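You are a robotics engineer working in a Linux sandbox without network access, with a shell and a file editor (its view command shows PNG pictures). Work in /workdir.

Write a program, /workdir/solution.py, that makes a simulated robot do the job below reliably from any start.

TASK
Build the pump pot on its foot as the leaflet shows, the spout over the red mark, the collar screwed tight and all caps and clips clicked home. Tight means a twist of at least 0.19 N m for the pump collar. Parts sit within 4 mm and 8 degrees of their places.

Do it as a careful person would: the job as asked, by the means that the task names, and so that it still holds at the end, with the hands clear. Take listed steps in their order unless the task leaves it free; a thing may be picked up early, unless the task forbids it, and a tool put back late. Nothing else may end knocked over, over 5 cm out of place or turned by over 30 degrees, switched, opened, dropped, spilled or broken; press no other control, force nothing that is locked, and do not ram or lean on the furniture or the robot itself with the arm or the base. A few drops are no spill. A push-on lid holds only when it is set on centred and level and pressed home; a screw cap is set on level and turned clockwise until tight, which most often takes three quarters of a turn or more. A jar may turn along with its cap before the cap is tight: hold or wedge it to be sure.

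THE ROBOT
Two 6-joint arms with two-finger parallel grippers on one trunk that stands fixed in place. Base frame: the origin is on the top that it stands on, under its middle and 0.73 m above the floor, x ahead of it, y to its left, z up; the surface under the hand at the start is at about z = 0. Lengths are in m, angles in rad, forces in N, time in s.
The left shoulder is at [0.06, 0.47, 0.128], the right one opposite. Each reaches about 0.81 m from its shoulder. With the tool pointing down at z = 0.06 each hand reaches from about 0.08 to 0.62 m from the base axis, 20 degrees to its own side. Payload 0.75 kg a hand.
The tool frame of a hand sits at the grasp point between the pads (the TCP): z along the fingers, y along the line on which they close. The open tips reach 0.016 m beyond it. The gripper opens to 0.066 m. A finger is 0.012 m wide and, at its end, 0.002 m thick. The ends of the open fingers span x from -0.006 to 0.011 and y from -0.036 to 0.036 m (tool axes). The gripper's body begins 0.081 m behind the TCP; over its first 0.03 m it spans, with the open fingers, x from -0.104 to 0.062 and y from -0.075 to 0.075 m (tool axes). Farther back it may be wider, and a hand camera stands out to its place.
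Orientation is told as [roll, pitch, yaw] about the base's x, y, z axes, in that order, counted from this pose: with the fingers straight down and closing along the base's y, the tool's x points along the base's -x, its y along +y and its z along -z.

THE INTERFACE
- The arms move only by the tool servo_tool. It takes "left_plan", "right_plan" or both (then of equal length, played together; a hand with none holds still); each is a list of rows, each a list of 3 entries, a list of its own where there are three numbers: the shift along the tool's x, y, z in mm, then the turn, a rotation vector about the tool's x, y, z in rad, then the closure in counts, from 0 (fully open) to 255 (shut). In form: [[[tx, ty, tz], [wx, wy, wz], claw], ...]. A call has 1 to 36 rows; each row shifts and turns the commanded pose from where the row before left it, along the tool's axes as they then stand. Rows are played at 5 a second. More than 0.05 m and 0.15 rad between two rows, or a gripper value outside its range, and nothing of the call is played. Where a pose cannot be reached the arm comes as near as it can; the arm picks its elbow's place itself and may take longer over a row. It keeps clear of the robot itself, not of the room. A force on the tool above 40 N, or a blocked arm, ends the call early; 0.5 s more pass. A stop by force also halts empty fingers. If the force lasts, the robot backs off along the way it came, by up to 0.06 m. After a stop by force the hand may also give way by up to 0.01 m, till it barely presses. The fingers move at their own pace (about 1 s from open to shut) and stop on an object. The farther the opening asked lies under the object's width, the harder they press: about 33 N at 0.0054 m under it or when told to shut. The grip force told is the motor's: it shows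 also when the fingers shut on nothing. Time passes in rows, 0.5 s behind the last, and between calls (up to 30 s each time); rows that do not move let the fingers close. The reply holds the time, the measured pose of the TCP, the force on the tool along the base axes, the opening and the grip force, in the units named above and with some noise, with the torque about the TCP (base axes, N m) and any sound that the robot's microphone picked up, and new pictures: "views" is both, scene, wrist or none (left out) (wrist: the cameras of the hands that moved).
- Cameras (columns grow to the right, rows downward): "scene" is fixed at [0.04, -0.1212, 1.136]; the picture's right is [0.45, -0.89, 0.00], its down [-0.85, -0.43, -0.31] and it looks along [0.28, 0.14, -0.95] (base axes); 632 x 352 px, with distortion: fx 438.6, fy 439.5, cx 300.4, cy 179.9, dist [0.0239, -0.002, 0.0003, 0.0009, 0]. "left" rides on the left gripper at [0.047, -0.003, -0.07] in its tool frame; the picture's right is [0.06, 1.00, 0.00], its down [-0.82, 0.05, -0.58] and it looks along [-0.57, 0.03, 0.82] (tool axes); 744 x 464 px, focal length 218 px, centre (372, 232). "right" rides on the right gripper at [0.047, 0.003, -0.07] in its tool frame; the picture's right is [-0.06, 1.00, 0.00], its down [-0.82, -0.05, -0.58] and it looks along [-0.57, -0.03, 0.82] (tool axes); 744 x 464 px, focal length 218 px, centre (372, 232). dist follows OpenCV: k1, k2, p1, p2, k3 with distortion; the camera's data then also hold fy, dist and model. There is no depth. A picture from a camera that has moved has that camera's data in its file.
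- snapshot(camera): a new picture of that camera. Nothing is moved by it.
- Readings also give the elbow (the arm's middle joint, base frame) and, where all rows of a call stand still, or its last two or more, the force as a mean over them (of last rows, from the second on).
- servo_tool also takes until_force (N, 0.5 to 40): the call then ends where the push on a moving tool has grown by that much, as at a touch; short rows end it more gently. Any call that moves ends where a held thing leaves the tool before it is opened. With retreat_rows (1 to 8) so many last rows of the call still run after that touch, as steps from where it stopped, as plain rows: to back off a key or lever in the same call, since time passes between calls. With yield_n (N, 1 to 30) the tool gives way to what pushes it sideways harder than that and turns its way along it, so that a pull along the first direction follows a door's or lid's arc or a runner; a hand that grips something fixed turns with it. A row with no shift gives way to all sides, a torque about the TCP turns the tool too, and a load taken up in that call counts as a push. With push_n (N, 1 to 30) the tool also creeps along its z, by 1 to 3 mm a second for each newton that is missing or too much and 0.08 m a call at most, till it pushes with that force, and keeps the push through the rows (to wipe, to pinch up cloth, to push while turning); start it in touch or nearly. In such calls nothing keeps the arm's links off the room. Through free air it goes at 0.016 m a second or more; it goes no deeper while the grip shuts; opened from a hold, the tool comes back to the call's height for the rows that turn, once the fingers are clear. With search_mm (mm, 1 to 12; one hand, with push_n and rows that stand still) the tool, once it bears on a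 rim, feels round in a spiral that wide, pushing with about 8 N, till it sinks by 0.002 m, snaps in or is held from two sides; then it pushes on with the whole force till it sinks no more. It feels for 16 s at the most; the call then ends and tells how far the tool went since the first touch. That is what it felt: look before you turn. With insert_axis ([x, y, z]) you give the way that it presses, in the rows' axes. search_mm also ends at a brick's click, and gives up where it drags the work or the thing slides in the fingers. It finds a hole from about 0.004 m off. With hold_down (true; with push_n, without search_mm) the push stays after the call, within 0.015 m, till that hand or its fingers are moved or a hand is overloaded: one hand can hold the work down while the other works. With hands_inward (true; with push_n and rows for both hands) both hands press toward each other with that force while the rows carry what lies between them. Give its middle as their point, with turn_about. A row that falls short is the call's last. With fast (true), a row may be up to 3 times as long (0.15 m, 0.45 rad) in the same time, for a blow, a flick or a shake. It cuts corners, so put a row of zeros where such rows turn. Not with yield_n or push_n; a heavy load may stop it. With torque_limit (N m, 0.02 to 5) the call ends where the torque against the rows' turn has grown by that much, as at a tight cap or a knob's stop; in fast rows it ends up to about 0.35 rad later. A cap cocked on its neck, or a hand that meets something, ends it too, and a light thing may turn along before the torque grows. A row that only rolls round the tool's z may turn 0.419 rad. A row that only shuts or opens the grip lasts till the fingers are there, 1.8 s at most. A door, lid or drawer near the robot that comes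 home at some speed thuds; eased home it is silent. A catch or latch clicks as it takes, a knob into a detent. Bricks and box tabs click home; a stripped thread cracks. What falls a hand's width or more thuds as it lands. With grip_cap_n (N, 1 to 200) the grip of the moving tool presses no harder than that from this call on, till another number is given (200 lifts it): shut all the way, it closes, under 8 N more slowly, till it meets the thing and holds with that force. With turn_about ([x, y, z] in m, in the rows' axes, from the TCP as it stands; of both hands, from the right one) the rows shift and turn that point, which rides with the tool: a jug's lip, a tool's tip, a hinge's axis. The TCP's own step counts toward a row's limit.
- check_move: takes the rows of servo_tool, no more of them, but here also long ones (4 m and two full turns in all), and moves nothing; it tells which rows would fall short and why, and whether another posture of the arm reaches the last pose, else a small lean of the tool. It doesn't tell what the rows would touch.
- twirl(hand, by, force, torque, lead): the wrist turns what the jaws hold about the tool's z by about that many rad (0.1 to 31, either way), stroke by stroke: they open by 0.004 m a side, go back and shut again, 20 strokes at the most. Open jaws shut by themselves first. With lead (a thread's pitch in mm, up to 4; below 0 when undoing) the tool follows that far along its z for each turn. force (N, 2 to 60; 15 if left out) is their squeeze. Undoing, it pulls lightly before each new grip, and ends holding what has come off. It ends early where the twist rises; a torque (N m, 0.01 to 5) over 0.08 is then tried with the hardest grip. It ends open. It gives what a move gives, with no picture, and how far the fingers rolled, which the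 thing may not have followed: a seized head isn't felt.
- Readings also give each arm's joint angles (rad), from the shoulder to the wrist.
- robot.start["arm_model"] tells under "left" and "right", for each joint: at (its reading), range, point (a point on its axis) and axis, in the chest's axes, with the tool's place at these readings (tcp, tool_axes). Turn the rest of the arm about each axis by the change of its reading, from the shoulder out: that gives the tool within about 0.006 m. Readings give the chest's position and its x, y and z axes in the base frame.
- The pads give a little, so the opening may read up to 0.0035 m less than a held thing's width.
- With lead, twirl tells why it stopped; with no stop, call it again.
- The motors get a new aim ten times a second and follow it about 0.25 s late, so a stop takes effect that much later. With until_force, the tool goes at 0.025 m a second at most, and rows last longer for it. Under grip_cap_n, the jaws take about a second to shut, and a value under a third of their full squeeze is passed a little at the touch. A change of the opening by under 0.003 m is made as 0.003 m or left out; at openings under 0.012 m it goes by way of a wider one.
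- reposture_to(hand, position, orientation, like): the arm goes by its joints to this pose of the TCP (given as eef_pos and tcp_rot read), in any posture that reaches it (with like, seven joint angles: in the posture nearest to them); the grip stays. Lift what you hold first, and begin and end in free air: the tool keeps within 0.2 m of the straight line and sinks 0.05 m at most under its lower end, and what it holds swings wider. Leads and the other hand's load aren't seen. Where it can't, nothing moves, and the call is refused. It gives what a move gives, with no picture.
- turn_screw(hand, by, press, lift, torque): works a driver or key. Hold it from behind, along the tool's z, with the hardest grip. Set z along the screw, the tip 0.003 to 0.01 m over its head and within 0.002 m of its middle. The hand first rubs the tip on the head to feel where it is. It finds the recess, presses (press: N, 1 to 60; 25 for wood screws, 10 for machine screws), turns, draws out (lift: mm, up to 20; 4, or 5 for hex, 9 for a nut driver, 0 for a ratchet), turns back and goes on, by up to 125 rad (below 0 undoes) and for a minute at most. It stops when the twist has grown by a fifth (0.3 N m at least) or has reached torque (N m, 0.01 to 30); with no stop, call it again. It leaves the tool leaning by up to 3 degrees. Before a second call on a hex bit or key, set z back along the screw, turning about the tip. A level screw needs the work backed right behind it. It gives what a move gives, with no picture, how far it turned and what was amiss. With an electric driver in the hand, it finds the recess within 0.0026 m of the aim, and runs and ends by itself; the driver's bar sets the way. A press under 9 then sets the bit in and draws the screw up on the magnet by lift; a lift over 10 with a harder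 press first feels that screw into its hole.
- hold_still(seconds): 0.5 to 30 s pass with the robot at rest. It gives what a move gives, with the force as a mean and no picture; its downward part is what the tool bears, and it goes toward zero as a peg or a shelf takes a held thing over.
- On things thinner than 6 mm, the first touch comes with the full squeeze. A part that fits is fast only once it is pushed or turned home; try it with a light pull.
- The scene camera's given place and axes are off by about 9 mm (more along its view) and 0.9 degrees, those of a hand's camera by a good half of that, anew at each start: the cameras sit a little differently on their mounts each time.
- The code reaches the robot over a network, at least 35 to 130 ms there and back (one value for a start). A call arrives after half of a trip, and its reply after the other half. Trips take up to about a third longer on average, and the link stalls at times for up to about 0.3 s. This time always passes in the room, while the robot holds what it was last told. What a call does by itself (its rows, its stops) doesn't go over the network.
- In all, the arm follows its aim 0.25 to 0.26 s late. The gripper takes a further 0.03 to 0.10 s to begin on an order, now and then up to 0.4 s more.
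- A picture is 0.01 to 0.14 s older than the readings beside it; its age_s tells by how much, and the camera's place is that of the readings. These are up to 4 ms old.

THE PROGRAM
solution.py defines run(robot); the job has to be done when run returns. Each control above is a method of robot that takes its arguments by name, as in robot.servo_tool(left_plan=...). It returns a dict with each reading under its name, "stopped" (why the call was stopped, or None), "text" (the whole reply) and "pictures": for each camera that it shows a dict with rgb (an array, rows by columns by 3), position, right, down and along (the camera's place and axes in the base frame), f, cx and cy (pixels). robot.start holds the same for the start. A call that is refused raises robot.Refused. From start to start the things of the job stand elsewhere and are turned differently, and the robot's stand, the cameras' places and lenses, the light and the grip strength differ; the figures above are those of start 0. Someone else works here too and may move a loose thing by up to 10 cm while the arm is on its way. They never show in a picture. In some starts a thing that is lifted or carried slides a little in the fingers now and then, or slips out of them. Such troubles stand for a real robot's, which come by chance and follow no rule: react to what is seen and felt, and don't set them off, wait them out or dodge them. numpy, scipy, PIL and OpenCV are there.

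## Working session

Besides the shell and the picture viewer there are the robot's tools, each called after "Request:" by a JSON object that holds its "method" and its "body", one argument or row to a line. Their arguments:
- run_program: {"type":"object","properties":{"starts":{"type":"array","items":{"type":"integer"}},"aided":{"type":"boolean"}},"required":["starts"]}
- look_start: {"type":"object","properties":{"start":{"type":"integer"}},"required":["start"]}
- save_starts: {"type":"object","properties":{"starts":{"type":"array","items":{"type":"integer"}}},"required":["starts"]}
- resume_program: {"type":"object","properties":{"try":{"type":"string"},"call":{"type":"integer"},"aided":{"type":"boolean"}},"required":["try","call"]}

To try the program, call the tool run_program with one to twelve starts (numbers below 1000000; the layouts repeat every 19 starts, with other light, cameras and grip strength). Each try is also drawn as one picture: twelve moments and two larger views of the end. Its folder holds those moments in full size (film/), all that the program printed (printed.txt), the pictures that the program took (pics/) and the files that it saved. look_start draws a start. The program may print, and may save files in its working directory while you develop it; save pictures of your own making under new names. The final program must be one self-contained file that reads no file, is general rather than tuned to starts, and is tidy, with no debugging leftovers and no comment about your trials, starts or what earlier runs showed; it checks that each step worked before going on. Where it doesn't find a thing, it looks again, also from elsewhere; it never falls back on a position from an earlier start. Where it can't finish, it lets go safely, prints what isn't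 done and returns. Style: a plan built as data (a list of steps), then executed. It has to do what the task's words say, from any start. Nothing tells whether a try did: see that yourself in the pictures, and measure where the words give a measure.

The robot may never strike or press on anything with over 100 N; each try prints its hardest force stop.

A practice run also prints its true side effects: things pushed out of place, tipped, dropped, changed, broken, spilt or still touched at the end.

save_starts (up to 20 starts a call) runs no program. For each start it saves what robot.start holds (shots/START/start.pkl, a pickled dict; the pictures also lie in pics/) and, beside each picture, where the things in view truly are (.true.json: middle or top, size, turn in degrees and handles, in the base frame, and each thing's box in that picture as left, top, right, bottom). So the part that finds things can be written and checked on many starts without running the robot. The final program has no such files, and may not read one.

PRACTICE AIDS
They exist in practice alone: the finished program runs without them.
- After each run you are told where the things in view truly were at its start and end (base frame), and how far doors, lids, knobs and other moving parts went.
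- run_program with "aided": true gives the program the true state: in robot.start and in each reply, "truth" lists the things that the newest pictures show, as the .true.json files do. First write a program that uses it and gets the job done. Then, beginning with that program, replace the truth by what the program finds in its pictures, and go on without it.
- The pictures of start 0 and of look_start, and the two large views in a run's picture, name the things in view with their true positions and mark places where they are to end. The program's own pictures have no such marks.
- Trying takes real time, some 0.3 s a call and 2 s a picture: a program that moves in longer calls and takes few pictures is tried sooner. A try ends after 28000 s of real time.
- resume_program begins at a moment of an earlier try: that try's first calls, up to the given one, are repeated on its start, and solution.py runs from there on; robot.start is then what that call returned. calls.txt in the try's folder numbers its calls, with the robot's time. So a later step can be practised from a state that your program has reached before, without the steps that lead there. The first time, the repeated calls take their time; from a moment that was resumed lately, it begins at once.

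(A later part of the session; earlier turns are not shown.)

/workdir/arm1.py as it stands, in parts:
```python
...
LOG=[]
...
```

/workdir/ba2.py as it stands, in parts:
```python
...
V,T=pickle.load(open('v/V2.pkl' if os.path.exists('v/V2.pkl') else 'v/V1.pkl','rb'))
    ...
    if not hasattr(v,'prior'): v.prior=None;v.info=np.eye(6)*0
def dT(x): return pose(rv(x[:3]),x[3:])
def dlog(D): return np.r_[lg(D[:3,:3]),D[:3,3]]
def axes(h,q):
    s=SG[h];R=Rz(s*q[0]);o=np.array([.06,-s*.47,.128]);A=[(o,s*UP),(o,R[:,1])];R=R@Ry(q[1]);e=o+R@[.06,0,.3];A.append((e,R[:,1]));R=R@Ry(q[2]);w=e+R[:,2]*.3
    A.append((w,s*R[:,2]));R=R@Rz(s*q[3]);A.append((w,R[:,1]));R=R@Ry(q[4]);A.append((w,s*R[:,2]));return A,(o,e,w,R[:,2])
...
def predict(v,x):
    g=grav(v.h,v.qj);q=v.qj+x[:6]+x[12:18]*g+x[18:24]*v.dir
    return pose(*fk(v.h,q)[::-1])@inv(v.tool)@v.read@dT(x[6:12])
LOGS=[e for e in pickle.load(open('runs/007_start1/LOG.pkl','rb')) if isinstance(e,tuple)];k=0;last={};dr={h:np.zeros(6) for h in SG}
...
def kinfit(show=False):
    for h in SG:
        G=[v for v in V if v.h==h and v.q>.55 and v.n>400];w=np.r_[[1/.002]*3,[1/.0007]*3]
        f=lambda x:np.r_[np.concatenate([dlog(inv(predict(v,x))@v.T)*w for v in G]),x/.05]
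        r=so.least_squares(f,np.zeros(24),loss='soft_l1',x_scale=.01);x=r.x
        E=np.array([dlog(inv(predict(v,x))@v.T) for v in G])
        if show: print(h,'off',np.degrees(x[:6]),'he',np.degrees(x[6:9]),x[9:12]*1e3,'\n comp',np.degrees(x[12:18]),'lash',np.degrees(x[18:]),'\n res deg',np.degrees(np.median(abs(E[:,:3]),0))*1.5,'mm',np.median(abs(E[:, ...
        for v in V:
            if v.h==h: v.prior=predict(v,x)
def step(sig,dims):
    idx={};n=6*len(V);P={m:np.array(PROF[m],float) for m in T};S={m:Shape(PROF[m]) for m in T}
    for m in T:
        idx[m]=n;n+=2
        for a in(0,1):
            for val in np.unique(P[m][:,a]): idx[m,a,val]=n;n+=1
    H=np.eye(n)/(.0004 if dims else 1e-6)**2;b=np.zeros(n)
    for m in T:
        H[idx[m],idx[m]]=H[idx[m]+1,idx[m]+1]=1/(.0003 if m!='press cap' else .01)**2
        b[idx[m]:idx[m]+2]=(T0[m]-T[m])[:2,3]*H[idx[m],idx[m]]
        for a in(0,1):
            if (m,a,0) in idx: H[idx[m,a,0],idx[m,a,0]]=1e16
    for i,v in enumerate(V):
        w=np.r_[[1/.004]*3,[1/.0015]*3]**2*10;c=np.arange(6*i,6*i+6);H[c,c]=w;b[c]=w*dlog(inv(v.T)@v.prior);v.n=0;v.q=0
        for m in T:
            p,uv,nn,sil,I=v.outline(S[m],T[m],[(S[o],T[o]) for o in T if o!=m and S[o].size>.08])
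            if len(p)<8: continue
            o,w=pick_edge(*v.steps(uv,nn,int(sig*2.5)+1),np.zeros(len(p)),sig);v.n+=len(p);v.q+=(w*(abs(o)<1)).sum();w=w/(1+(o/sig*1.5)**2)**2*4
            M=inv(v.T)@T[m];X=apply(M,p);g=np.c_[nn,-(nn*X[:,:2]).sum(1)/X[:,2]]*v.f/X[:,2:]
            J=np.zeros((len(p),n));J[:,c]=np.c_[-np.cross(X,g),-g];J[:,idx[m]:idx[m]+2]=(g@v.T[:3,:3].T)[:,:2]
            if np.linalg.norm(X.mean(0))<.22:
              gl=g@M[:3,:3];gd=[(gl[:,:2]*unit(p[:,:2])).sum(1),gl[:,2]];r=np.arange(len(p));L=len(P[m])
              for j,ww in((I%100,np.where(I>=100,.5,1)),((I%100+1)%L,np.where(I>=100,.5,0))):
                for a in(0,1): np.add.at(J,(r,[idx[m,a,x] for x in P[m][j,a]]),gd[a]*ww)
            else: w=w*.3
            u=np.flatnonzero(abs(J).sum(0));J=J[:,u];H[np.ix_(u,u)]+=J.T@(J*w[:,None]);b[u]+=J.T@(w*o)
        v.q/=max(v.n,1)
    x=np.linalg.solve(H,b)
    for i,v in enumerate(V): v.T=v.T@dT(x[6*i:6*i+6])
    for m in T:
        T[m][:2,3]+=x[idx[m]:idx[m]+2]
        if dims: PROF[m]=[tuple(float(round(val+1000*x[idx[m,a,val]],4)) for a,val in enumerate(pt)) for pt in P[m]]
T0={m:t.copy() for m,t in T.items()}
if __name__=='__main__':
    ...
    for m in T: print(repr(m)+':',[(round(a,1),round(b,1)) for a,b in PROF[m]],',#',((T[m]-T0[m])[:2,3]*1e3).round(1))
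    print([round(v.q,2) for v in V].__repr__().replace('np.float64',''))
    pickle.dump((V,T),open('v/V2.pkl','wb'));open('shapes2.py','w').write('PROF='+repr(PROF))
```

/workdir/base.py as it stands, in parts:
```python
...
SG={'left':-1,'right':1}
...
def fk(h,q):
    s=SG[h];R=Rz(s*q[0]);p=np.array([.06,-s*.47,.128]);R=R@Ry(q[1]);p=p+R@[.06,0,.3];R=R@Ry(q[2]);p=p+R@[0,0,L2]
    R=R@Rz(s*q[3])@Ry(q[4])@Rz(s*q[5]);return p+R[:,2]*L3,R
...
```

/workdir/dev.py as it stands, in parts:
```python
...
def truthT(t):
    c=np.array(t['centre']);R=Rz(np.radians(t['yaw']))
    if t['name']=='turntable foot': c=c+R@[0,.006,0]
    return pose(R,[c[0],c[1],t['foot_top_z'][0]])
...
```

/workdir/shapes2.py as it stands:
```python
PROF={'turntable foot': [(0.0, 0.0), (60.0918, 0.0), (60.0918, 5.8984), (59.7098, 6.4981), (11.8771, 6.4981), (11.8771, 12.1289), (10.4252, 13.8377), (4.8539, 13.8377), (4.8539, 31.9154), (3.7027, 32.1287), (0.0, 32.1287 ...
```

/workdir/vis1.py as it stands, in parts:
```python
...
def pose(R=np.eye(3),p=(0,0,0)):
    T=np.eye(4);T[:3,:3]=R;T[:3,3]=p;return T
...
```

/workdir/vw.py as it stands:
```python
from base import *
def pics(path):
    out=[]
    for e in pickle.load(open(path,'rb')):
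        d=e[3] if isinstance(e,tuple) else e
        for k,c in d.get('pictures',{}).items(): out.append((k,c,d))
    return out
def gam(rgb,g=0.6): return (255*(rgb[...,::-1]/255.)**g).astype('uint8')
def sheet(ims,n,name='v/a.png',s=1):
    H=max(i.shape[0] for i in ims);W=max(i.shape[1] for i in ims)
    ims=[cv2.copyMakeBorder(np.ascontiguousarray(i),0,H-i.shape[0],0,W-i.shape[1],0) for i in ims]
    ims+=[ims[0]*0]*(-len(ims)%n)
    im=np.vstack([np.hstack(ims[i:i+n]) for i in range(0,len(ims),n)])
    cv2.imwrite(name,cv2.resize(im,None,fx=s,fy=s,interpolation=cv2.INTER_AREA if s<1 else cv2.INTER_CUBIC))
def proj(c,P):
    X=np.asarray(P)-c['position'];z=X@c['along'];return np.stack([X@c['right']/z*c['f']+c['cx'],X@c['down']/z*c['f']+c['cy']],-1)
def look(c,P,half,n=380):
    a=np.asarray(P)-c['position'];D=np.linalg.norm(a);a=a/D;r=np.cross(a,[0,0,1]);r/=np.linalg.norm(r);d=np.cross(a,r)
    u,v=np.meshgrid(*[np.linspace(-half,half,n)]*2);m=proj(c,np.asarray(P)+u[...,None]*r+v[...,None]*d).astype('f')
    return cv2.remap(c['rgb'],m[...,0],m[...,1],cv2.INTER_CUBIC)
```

View /workdir/v/a.png

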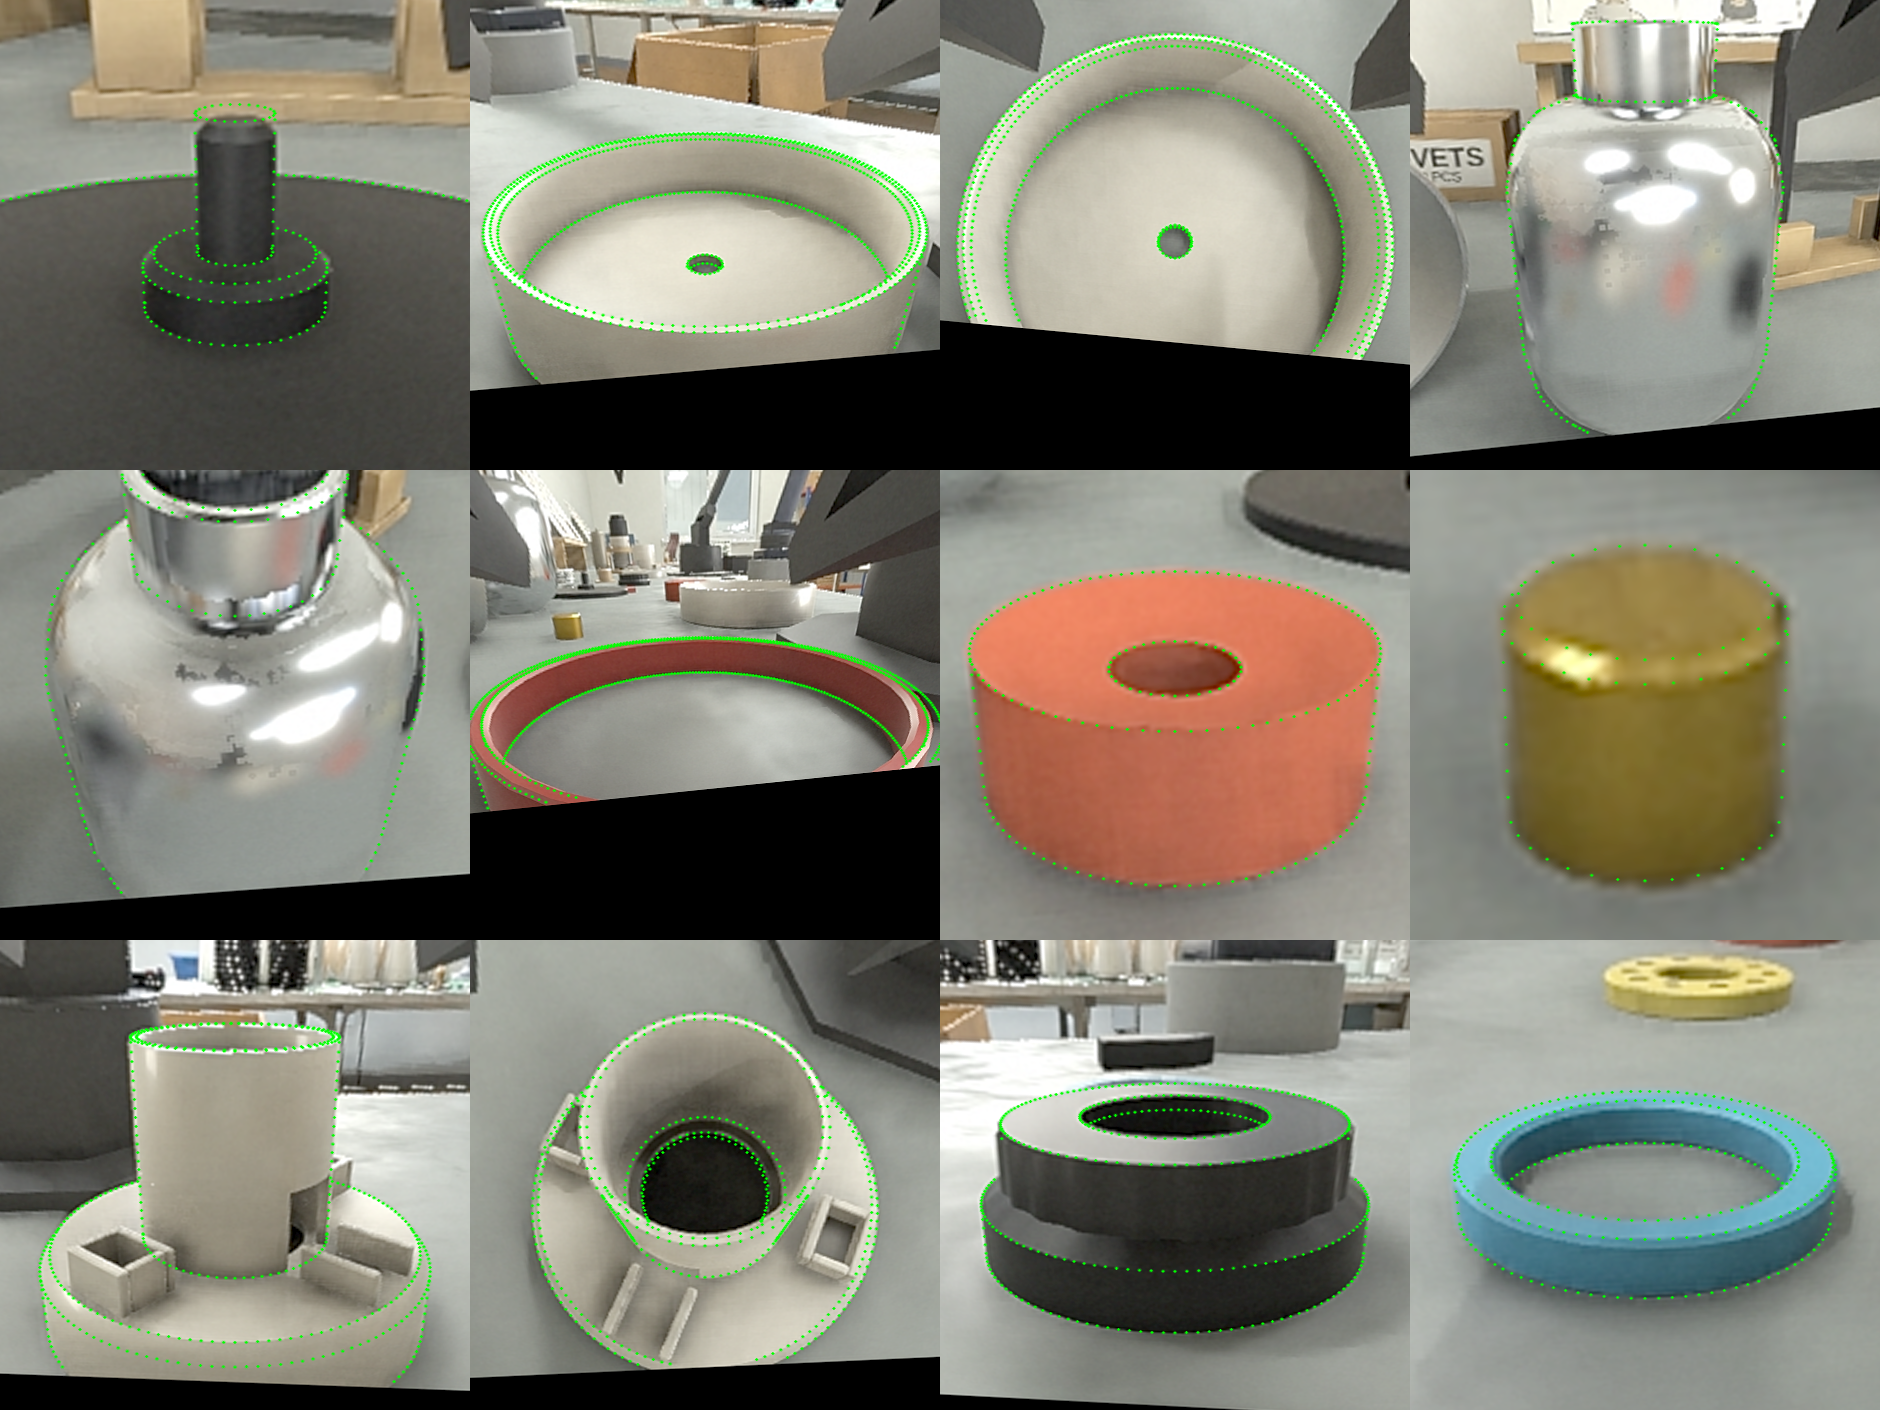

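```bash
cd /workdir; python3 - <<'EOF'
exec(open('shapes2.py').read())
PROF['turntable foot']=[(0,0),(60,0),(60,6.2),(59.5,6.7),(11.9,6.7),(11.9,12.1),(10.4,13.8),(4.9,13.8),(4.9,28),(3.3,30),(0,30)]
PROF['pot shoulder']=[(55,0),(58.2,0),(58.2,20),(56.5,22.6),(28.1,22.6),(28.1,82),(26.6,82),(25.3,80),(25.3,22.6),(20.9,22.6),(20.9,18.5),(55,18.5)]
PROF['trim band']=[(54.5,0),(58,0),(58,14.7),(57,15.8),(54.5,15.8)]
open('shapes2.py','w').write('PROF='+repr(PROF))
s=open('ba2.py').read()
s=s.replace("T0={m:t.copy() for m,t in T.items()}","T0={t['name']:truthT(t) for t in V[0].d['truth']};T0['press cap']=T['press cap'].copy()\nexec(open('shapes2.py').read())\nK={h:np.zeros(4) for h in SG}")
s=s.replace("    H=np.eye(n)/","    ik0=n;n+=8\n    H=np.eye(n)/").replace("    for i,v in enumerate(V):\n        w=np.r_","    H[ik0:,ik0:]=np.eye(8)*1e2\n    for i,v in enumerate(V):\n        w=np.r_")
s=s.replace("            if np.linalg.norm(X.mean(0))<.22:","            xy=X[:,:2]/X[:,2:];j0=ik0+4*(v.h=='right');J[:,j0:j0+4]=np.c_[(nn*xy).sum(1)*v.f,nn*v.f,(nn*xy).sum(1)*(xy*xy).sum(1)*v.f]\n            if np.linalg.norm(X.mean(0))<.22:")
s=s.replace("v.T=v.T@dT(x[6*i:6*i+6])","\n        v.T=v.T@dT(x[6*i:6*i+6]);k=x[ik0+4*(v.h=='right'):][:4];v.c=v.c+k[1:3]*v.f;v.f*=1+k[0];v.k1=getattr(v,'k1',0)+k[3]")
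s=s.replace("    print([round(v.q,2)","    print([(v.f,v.c,v.k1) for v in (V[0],V[-1])])\n    0 and print([round(v.q,2)")
s=s.replace("def dT(x)","def _pix(s,X):\n    xy=X[...,:2]/np.maximum(X[...,2:],1e-4);return xy*(1+getattr(s,'k1',0)*np.minimum((xy*xy).sum(-1,keepdims=True),5))*s.f+s.c\nView.pix=_pix\ndef dT(x)")
s=s.replace("return pose(*fk(v.h,q)[::-1])@inv(v.tool)","A,(o,e,w,z)=axes(v.h,q);F=pose(*fk(v.h,q)[::-1]);F[:3,3]+=(e-o)*x[30]+(w-e)*x[31]\n    return pose(p=o)@dT(x[24:30]*[1,1,0,1,1,1])@pose(p=-o)@F@inv(v.tool)").replace("np.zeros(24)","np.zeros(32)").replace("np.degrees(x[18:])","np.degrees(x[18:24]),'base',np.degrees(x[24:26]),x[27:30]*1e3,'links',x[30:]*300")
open('ba2.py','w').write(s)
EOF
time python3 ba2.py 1 | tail -20
```

```text
left off [-0.658  0.699  0.151  2.104 -0.404  0.753] he [ 0.222  0.591 -0.313] [-1.973  2.39   4.123] 
 comp [-0.    -0.012 -0.084 -0.128  0.152 -0.   ] lash [ 0.014 -0.01  -0.005  0.003  0.022  0.006] base [-0.049 -0.54 ] [-1.268  1.878 -0.311] links [ 0.468 -0.179] 
 res deg [0.028 0.051 0.057] mm [0.245 0.212 0.322]
right off [ 0.899  0.029 -0.592 -2.663 -1.346 -0.276] he [-0.197 -0.16  -0.185] [ 0.221 -4.972 -8.467] 
 comp [-0.    -0.01   0.026  0.172  0.031 -0.   ] lash [-0.004  0.009 -0.009 -0.01  -0.004 -0.02 ] base [-0.168  0.422] [-6.693  2.265 -0.499] links [-0.087 -0.341] 
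 res deg [0.035 0.036 0.041] mm [0.13  0.257 0.115]
'turntable foot': [(0.0, 0.0), (60.0, 0.0), (60.0, 6.3), (59.2, 7.4), (12.0, 7.4), (12.0, 12.9), (10.5, 14.5), (4.9, 14.5), (4.9, 29.7), (3.5, 31.5), (0.0, 31.5)] ,# [0.2 0.5]
'ball ring': [(12.6, 0.0), (28.0, 0.0), (28.0, 6.4), (27.3, 7.4), (13.6, 7.4), (12.6, 6.4)] ,# [-0.2 -0.3]
'bottom pan': [(5.5, 0.0), (57.5, 0.0), (57.5, 27.2), (56.0, 27.2), (54.7, 25.9), (54.7, 3.0), (5.5, 3.0)] ,# [0.1 0.5]
'liner seat': [(9.7, 0.0), (29.0, 0.0), (29.0, 22.2), (9.7, 17.2)] ,# [-0.3  0. ]
'wide glass liner': [(0.0, -0.0), (20.9, -0.0), (32.6, 8.4), (40.9, 17.6), (43.8, 29.4), (43.8, 85.0), (40.9, 97.6), (33.8, 107.6), (21.0, 112.4), (21.0, 132.5), (17.1, 132.5), (17.1, 107.6), (0.0, 107.6)] ,# [0.3 0.6]
'trim band': [(55.0, -0.0), (58.2, -0.0), (58.2, 14.5), (57.5, 15.5), (55.0, 15.5)] ,# [-0.5  0.2]
'neck seal': [(22.4, -0.0), (27.6, -0.0), (27.6, 6.8), (27.2, 7.8), (22.4, 7.8)] ,# [ 0.1 -0.1]
'pump bellows': [(11.9, 0.0), (20.6, 0.0), (24.5, 1.5), (24.5, 25.5), (23.6, 27.7), (13.4, 27.7), (11.9, 26.0)] ,# [ 0.4 -0.1]
'push plate': [(0.0, 0.0), (24.7, 0.0), (24.7, 3.7), (15.0, 3.7), (15.0, 26.1), (13.5, 27.7), (0.0, 27.7)] ,# [ 0.1 -0.5]
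'pivot cap': [(0.0, -0.0), (8.9, -0.0), (8.9, 14.1), (7.9, 15.2), (0.0, 15.2)] ,# [-0.6  0.9]
'pot shoulder': [(55.0, -0.0), (58.0, -0.0), (58.0, 19.3), (56.4, 22.5), (28.2, 22.5), (28.2, 82.2), (26.7, 82.2), (25.7, 81.1), (25.7, 22.5), (21.2, 22.5), (21.2, 22.1), (55.0, 22.1)] ,# [ 0.6 -0.3]
'pump collar': [(29.5, -0.0), (31.9, -0.0), (31.9, 8.7), (27.9, 11.2), (27.9, 21.3), (15.6, 21.3), (15.6, 19.0), (29.5, 19.0)] ,# [-0.1 -0.7]
'press cap': [(0.0, 0.0), (20.9, 0.0), (20.9, 11.4), (18.4, 13.7), (0.0, 13.7)] ,# [-2.6 -1.6]
[(np.float64(217.73450724106692), array([371.67 , 231.104]), np.float64(-0.0005196556730878749)), (np.float64(218.08267567349304), array([371.485, 231.533]), np.float64(-0.00026479854643071725))]
real	2m27.507s
user	2m26.738s
sys	0m0.262s
```

```bash
cd /workdir
python3 -c "
from dev import *
P=pics('runs/006_start1/LOG.pkl')
I=[cv2.resize(gam(P[i][1]['rgb'][150:464,170:570],.4),None,fx=2.3,fy=2.3,interpolation=cv2.INTER_CUBIC) for i in (3,5,6)]
I.append(cv2.resize(gam(P[0][1]['rgb'][::-1,::-1][180:370,310:470],.45),None,fx=3.8,fy=3.8,interpolation=cv2.INTER_CUBIC))
I[-1]=np.hstack([I[-1][:,30:490],cv2.resize(gam(P[1][1]['rgb'][::-1,::-1][180:370,310:470],.45),None,fx=3.8,fy=3.8,interpolation=cv2.INTER_CUBIC)[:,40:500]])
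sheet(I,2)
"
```

```text
(no output)
```

View /workdir/v/a.png

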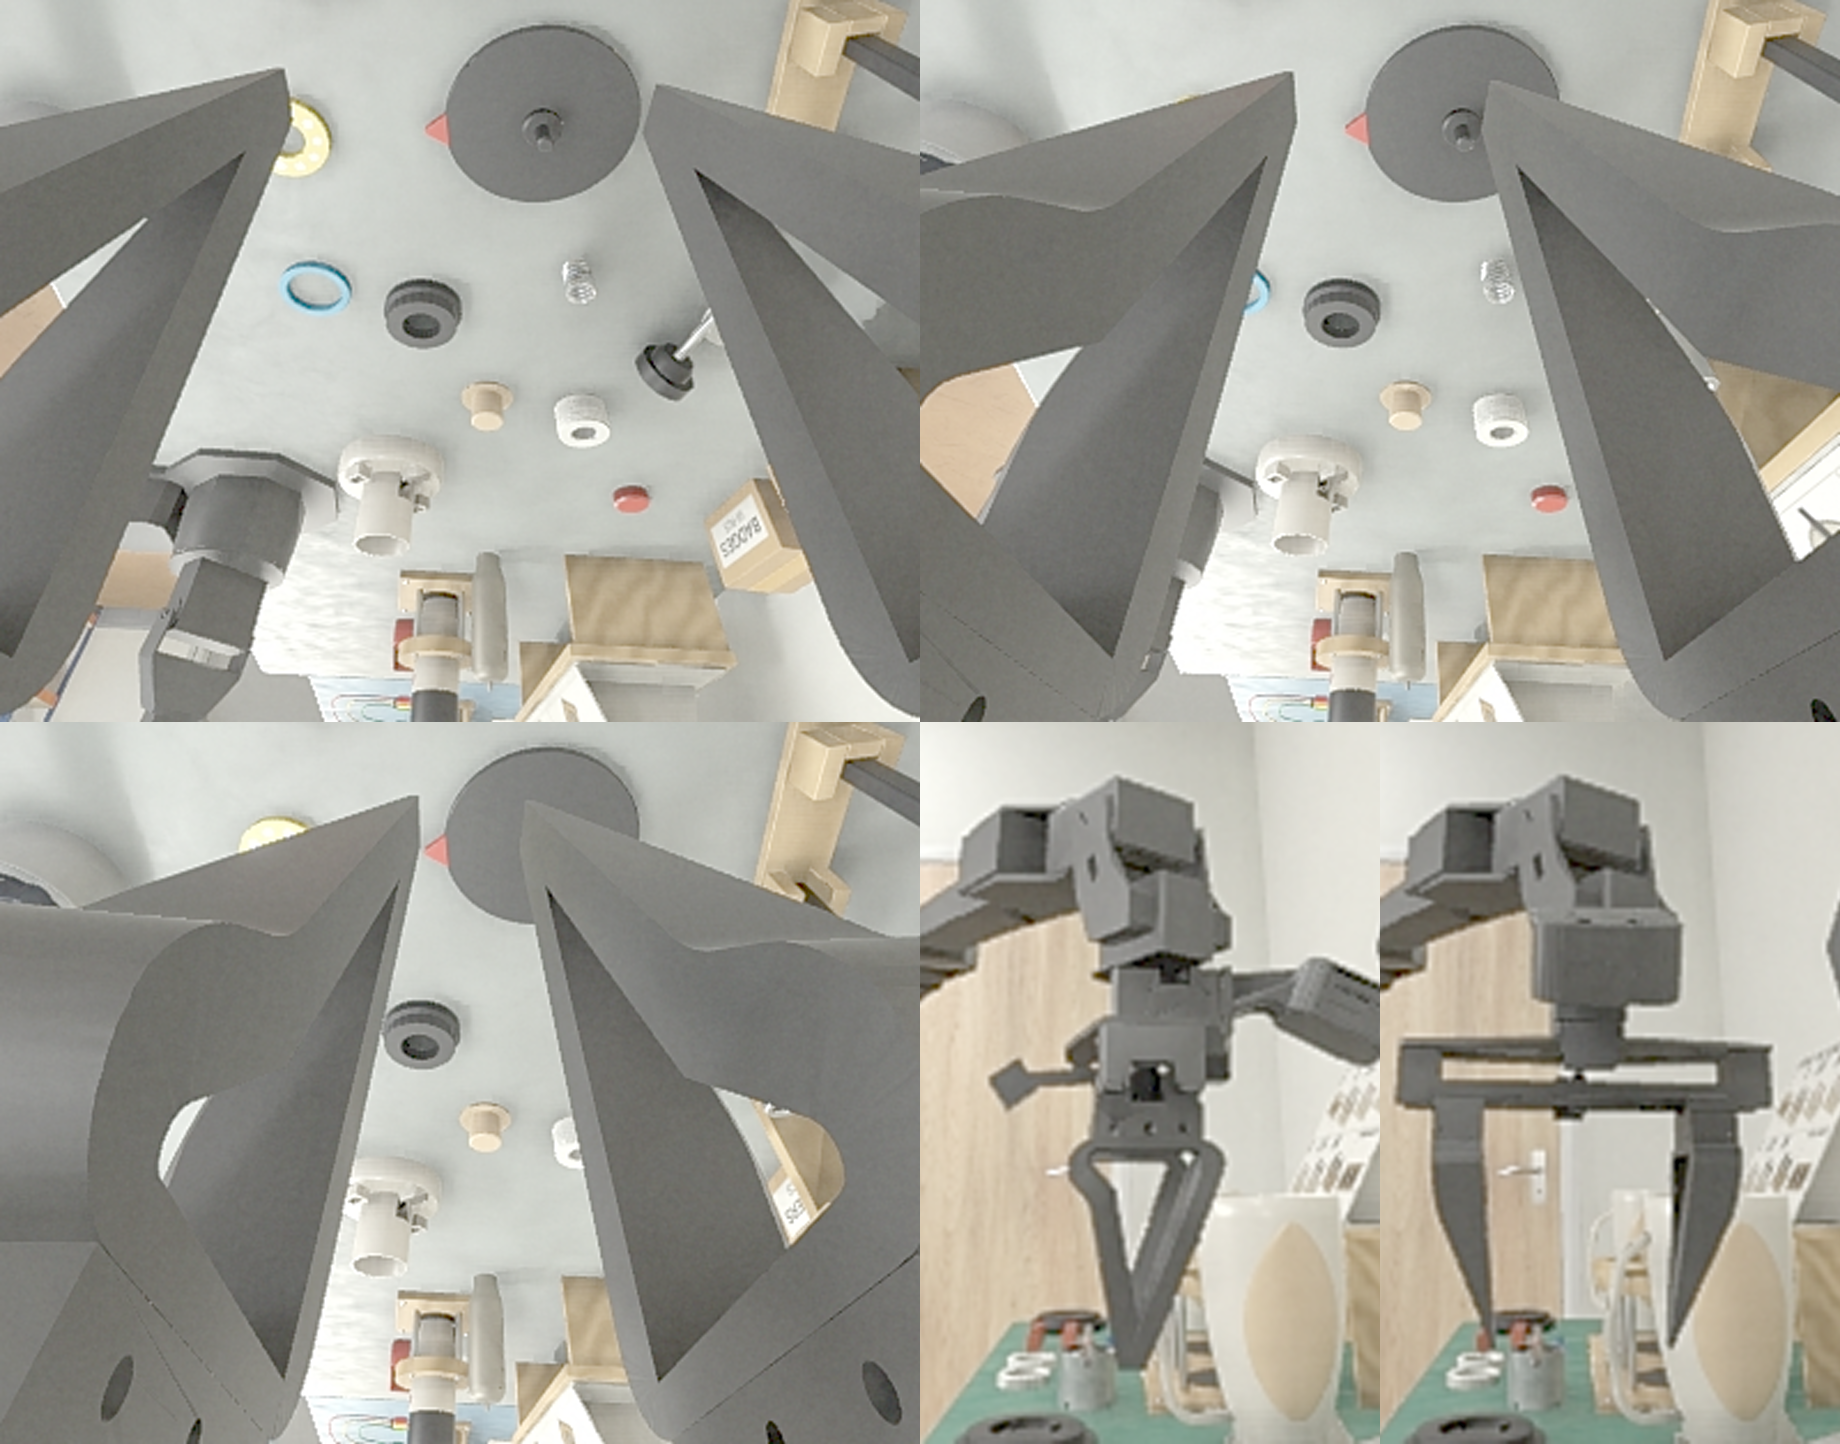

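```bash
cd /workdir && ls && wc -l *.py
```

```text
arm0.py
arm1.py
ba1.py
ba2.py
base.py
dev.py
ex0.py
ex1.py
ex2.py
ex3.py
ex3b.py
leafposes.py
pics
plan1.py
plan_leaf.py
rect.py
runs
shapes1.py
shapes2.py
shots
solution.py
start0
v
vis1.py
vw.py
   15 arm0.py
   29 arm1.py
   50 ba1.py
   89 ba2.py
   39 base.py
   30 dev.py
   29 ex0.py
    9 ex1.py
   12 ex2.py
   32 ex3.py
    2 ex3b.py
    1 leafposes.py
   49 plan1.py
   27 plan_leaf.py
   12 rect.py
   19 shapes1.py
    0 shapes2.py
  151 solution.py
   97 vis1.py
   20 vw.py
  712 total
```

```bash
cd /workdir && cat base.py arm1.py plan1.py
```

```text
import numpy as np, cv2, pickle, time
from scipy.spatial.transform import Rotation as Rot
R0=np.diag([-1.,1,-1])
def rpy2R(r): return Rot.from_euler('xyz',r).as_matrix()@R0
def R2rpy(R): return Rot.from_matrix(R@R0).as_euler('xyz')
def rv(v): return Rot.from_rotvec(v).as_matrix()
def lg(R): return Rot.from_matrix(R).as_rotvec()
def ray(c,u,v):
    x=(u-c['cx'])/c['f']; y=(v-c['cy'])/c.get('fy',c['f'])
    if 'dist' in c:
        x,y=cv2.undistortPoints(np.array([[[x,y]]],float),np.eye(3),np.array(c['dist']))[0,0]
    d=np.array(c['right'])*x+np.array(c['down'])*y+np.array(c['along'])
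    return np.array(c['position']),d/np.linalg.norm(d)
def onz(c,u,v,z):
    o,d=ray(c,u,v); return o+d*(z-o[2])/d[2]
def tri(rays):
    A=np.zeros((3,3));b=np.zeros(3)
    for o,d in rays:
        P=np.eye(3)-np.outer(d,d);A+=P;b+=P@o
    return np.linalg.solve(A,b)
def Rz(a): c,s=np.cos(a),np.sin(a); return np.array([[c,-s,0],[s,c,0],[0,0,1.]])
def Ry(a): c,s=np.cos(a),np.sin(a); return np.array([[c,0,s],[0,1.,0],[-s,0,c]])
def Rx(a): c,s=np.cos(a),np.sin(a); return np.array([[1.,0,0],[0,c,-s],[0,s,c]])
SG={'left':-1,'right':1}
LO=np.array([-3.054,-1.815,0.2,-3.054,-1.833,-3.054]);HI=np.array([3.054,1.222,3.107,3.054,2.199,3.054])
L1=np.hypot(.3,.06);A1=np.arctan2(.06,.3);L2=.3;L3=.2
def q6(q): q=np.array(q);return q[[0,1,3,4,5,6]]
def fk(h,q):
    s=SG[h];R=Rz(s*q[0]);p=np.array([.06,-s*.47,.128]);R=R@Ry(q[1]);p=p+R@[.06,0,.3];R=R@Ry(q[2]);p=p+R@[0,0,L2]
    R=R@Rz(s*q[3])@Ry(q[4])@Rz(s*q[5]);return p+R[:,2]*L3,R
def ik(h,p,R,flip=False):
    s=SG[h];w=np.array(p)-R[:,2]*L3-[.06,-s*.47,.128];hd=np.arctan2(w[1],w[0]);r=np.hypot(w[0],w[1]);D=np.linalg.norm(w)
    c=(D*D-L1*L1-L2*L2)/(2*L1*L2)
    if abs(c)>1: return None
    b=np.arccos(c);a=np.arctan2(r,w[2])-np.arctan2(L2*np.sin(b),L1+L2*np.cos(b))
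    M=(Rz(hd)@Ry(a+b)).T@R
    t=np.arccos(np.clip(M[2,2],-1,1));u=np.arctan2(M[1,2],M[0,2]);v=np.arctan2(M[2,1],-M[2,0])
    if flip: t=-t;u=u-np.sign(u)*np.pi;v=v-np.sign(v)*np.pi
    return np.array([s*hd,a-A1,b+A1,s*u,t,s*v])
np.set_printoptions(precision=3,suppress=True,linewidth=200)
LOG=[]
class Arm:
    def __init__(s,robot,h):
        s.r=robot;s.h=h;s.take(robot.start);s.cp=s.p.copy();s.cR=s.R.copy();s.claw=0
    def take(s,d):
        s.d=d;s.p=np.array(d[s.h+'_eef_pos']);s.R=rpy2R(d[s.h+'_tcp_rot']);s.q=q6(d[s.h+'_joint angles'])
    def play(s,poses,claw=None,**kw):
        if claw is not None:s.claw=claw
        for k in range(0,len(poses),36):
            rows=[]
            for p,R in poses[k:k+36]:
                rows.append([list(s.cR.T@(p-s.cp)*1000),list(lg(s.cR.T@R)),s.claw]);s.cp,s.cR=np.array(p),R
            d=s.r.servo_tool(**{s.h+'_plan':rows},**(kw if k+36>=len(poses) else {}));s.take(d)
            if d['stopped']: s.cp,s.cR=s.p.copy(),s.R.copy();print('STOP',d['stopped']);break
        LOG.append((s.h,s.cp,s.cR,d))
        return d
    def go(s,p,R=None,claw=None,step=0.03,hold=0,**kw):
        R=s.cR if R is None else R;p=np.array(p,float)
        w=lg(s.cR.T@R);n=int(max(1,np.ceil(np.linalg.norm(p-s.cp)/step),np.ceil(np.linalg.norm(w)/0.12)))
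        return s.play([(s.cp+(p-s.cp)*i/n,s.cR@rv(w*i/n)) for i in list(range(1,n+1))+[n]*hold],claw,**kw)
    def goq(s,q,claw=None,hold=0,**kw):
        q0=ik(s.h,s.cp,s.cR);q=np.array(q);n=1
        while True:
            P=[fk(s.h,q0+(q-q0)*i/n) for i in range(n+1)]
            if all(np.linalg.norm(a[0]-b[0])<.04 and np.linalg.norm(lg(a[1].T@b[1]))<.14 for a,b in zip(P,P[1:])):break
            n+=1
        return s.play(P[1:]+P[-1:]*hold,claw,**kw)
def tool(az,tilt,roll=0): return Rz(az)@Ry(np.pi-tilt)@Rz(roll)
def brot(a,ax):
    c,s=np.cos(a),np.sin(a);R=np.zeros(a.shape+(3,3));i,j=(ax+1)%3,(ax+2)%3
    R[...,ax,ax]=1;R[...,i,i]=c;R[...,j,j]=c;R[...,i,j]=-s;R[...,j,i]=s;return R
def hand_balls(w):
    B=[]
    for s in(-1,1):
        for z,hx,r in((.013,.004,.003),(.003,.006,.004),(-.01,.009,.005),(-.025,.013,.007),(-.045,.018,.011),(-.068,.015,.014)):
            B+=[(.003+x,s*(w/2+r*.8),z,r) for x in(-hx,hx)]
    B+=[(x,y,-.094,.017) for x in(-.017,.017) for y in np.linspace(-.062,.062,6)]
    B+=[(.054,0,-.078,.014),(-.082,0,-.108,.031),(-.045,0,-.12,.022),(0,0,-.125,.035),(0,0,-.165,.042),(0,0,-.2,.042)]
    return np.array(B)
def balls(h,Q,HB):
    Q=np.atleast_2d(Q);s=SG[h];o=np.array([.06,-s*.47,.128])
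    U=brot(s*Q[:,0],2)@brot(Q[:,1],1);e=o+U@[.06,0,.3];F=U@brot(Q[:,2],1);T=F@brot(s*Q[:,3],2)@brot(Q[:,4],1)@brot(s*Q[:,5],2)
    p=e+F[:,:,2]*L2+T[:,:,2]*L3
    P=np.concatenate([p[:,None]+HB[:,:3]@T.transpose(0,2,1),e[:,None]+np.linspace(0,.25,6)[:,None]*F[:,None,:,2],o+np.linspace(.1,.3,4)[:,None]*U[:,None,:,2]],1)
    return P,np.r_[HB[:,3],.055,.045,.035,.035,.04,.04,.04,.04,.045,.05]
def sdf(P,cyl,boxes=()):
    d=P[...,2].copy()
    for c,a,r,l in cyl:
        v=P-c;t=v@a;u=np.sqrt(np.maximum((v*v).sum(-1)-t*t,0))-r;t=abs(t)-l
        d=np.minimum(d,np.hypot(np.maximum(u,0),np.maximum(t,0))+np.minimum(np.maximum(u,t),0))
    for c,R,hs in boxes:
        v=abs((P-c)@R)-hs;d=np.minimum(d,np.linalg.norm(np.maximum(v,0),axis=-1)+np.minimum(v.max(-1),0))
    return d
UP=np.array([0,0,1.])
def clear(h,Q,W,w=.066):
    P,r=balls(h,Q,hand_balls(w));d=(sdf(P,*W)-r).min(1)
    n=len(r)-10
    return np.minimum(d,(sdf(P[:,:n],[(np.array([.06,-SG[h]*.47,.08]),UP,.08,.1)])-r[:n]).min(1))
def okq(q): return q is not None and (q>LO+.05).all() and (q<HI-.05).all() and q[2]>.5 and q[4]>.25
def route(h,a,b,W,m=.015,rng=np.random.default_rng(0)):
    def ok(L):
        Q=np.vstack([np.linspace(x,y,int(abs(x-y).max()/.04)+2) for x,y in zip(L,L[1:])]);return clear(h,Q,W).min()>m
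    if ok([a,b]): return [b]
    (pa,Ra),(pb,Rb)=fk(h,a),fk(h,b)
    for it in range(300):
        z=rng.uniform(.1,.3);V=[]
        for p,R,q in((pa,Ra,a),(pb,Rb,b)):
            V.append(ik(h,np.r_[p[:2]+rng.normal(0,1,2)*min(it,50)*.001,max(z,p[2])],R))
        if all(okq(v) for v in V) and ok([a]+V+[b]): return V+[b]
def world(T,lx):
    C=[(np.array([0,0,.4]),UP,.06,.4)]
    for t in T.values():
        c=np.array(t['centre']);s=t['size']
        if t['name']=='steel jacket': C.append((c,UP,.085,.055))
        elif t['name']=='riser tube': C.append((c,UP,.075,.035))
        else: C.append((c,UP,max(s[:2])/2,t['foot_top_z'][1]/2))
    return C,[(np.array([lx+.2,.05,.2]),np.eye(3),np.array([.2,.24,.3])),(np.array([lx+.3,0,0]),np.eye(3),np.array([.2,2,.09]))]
```

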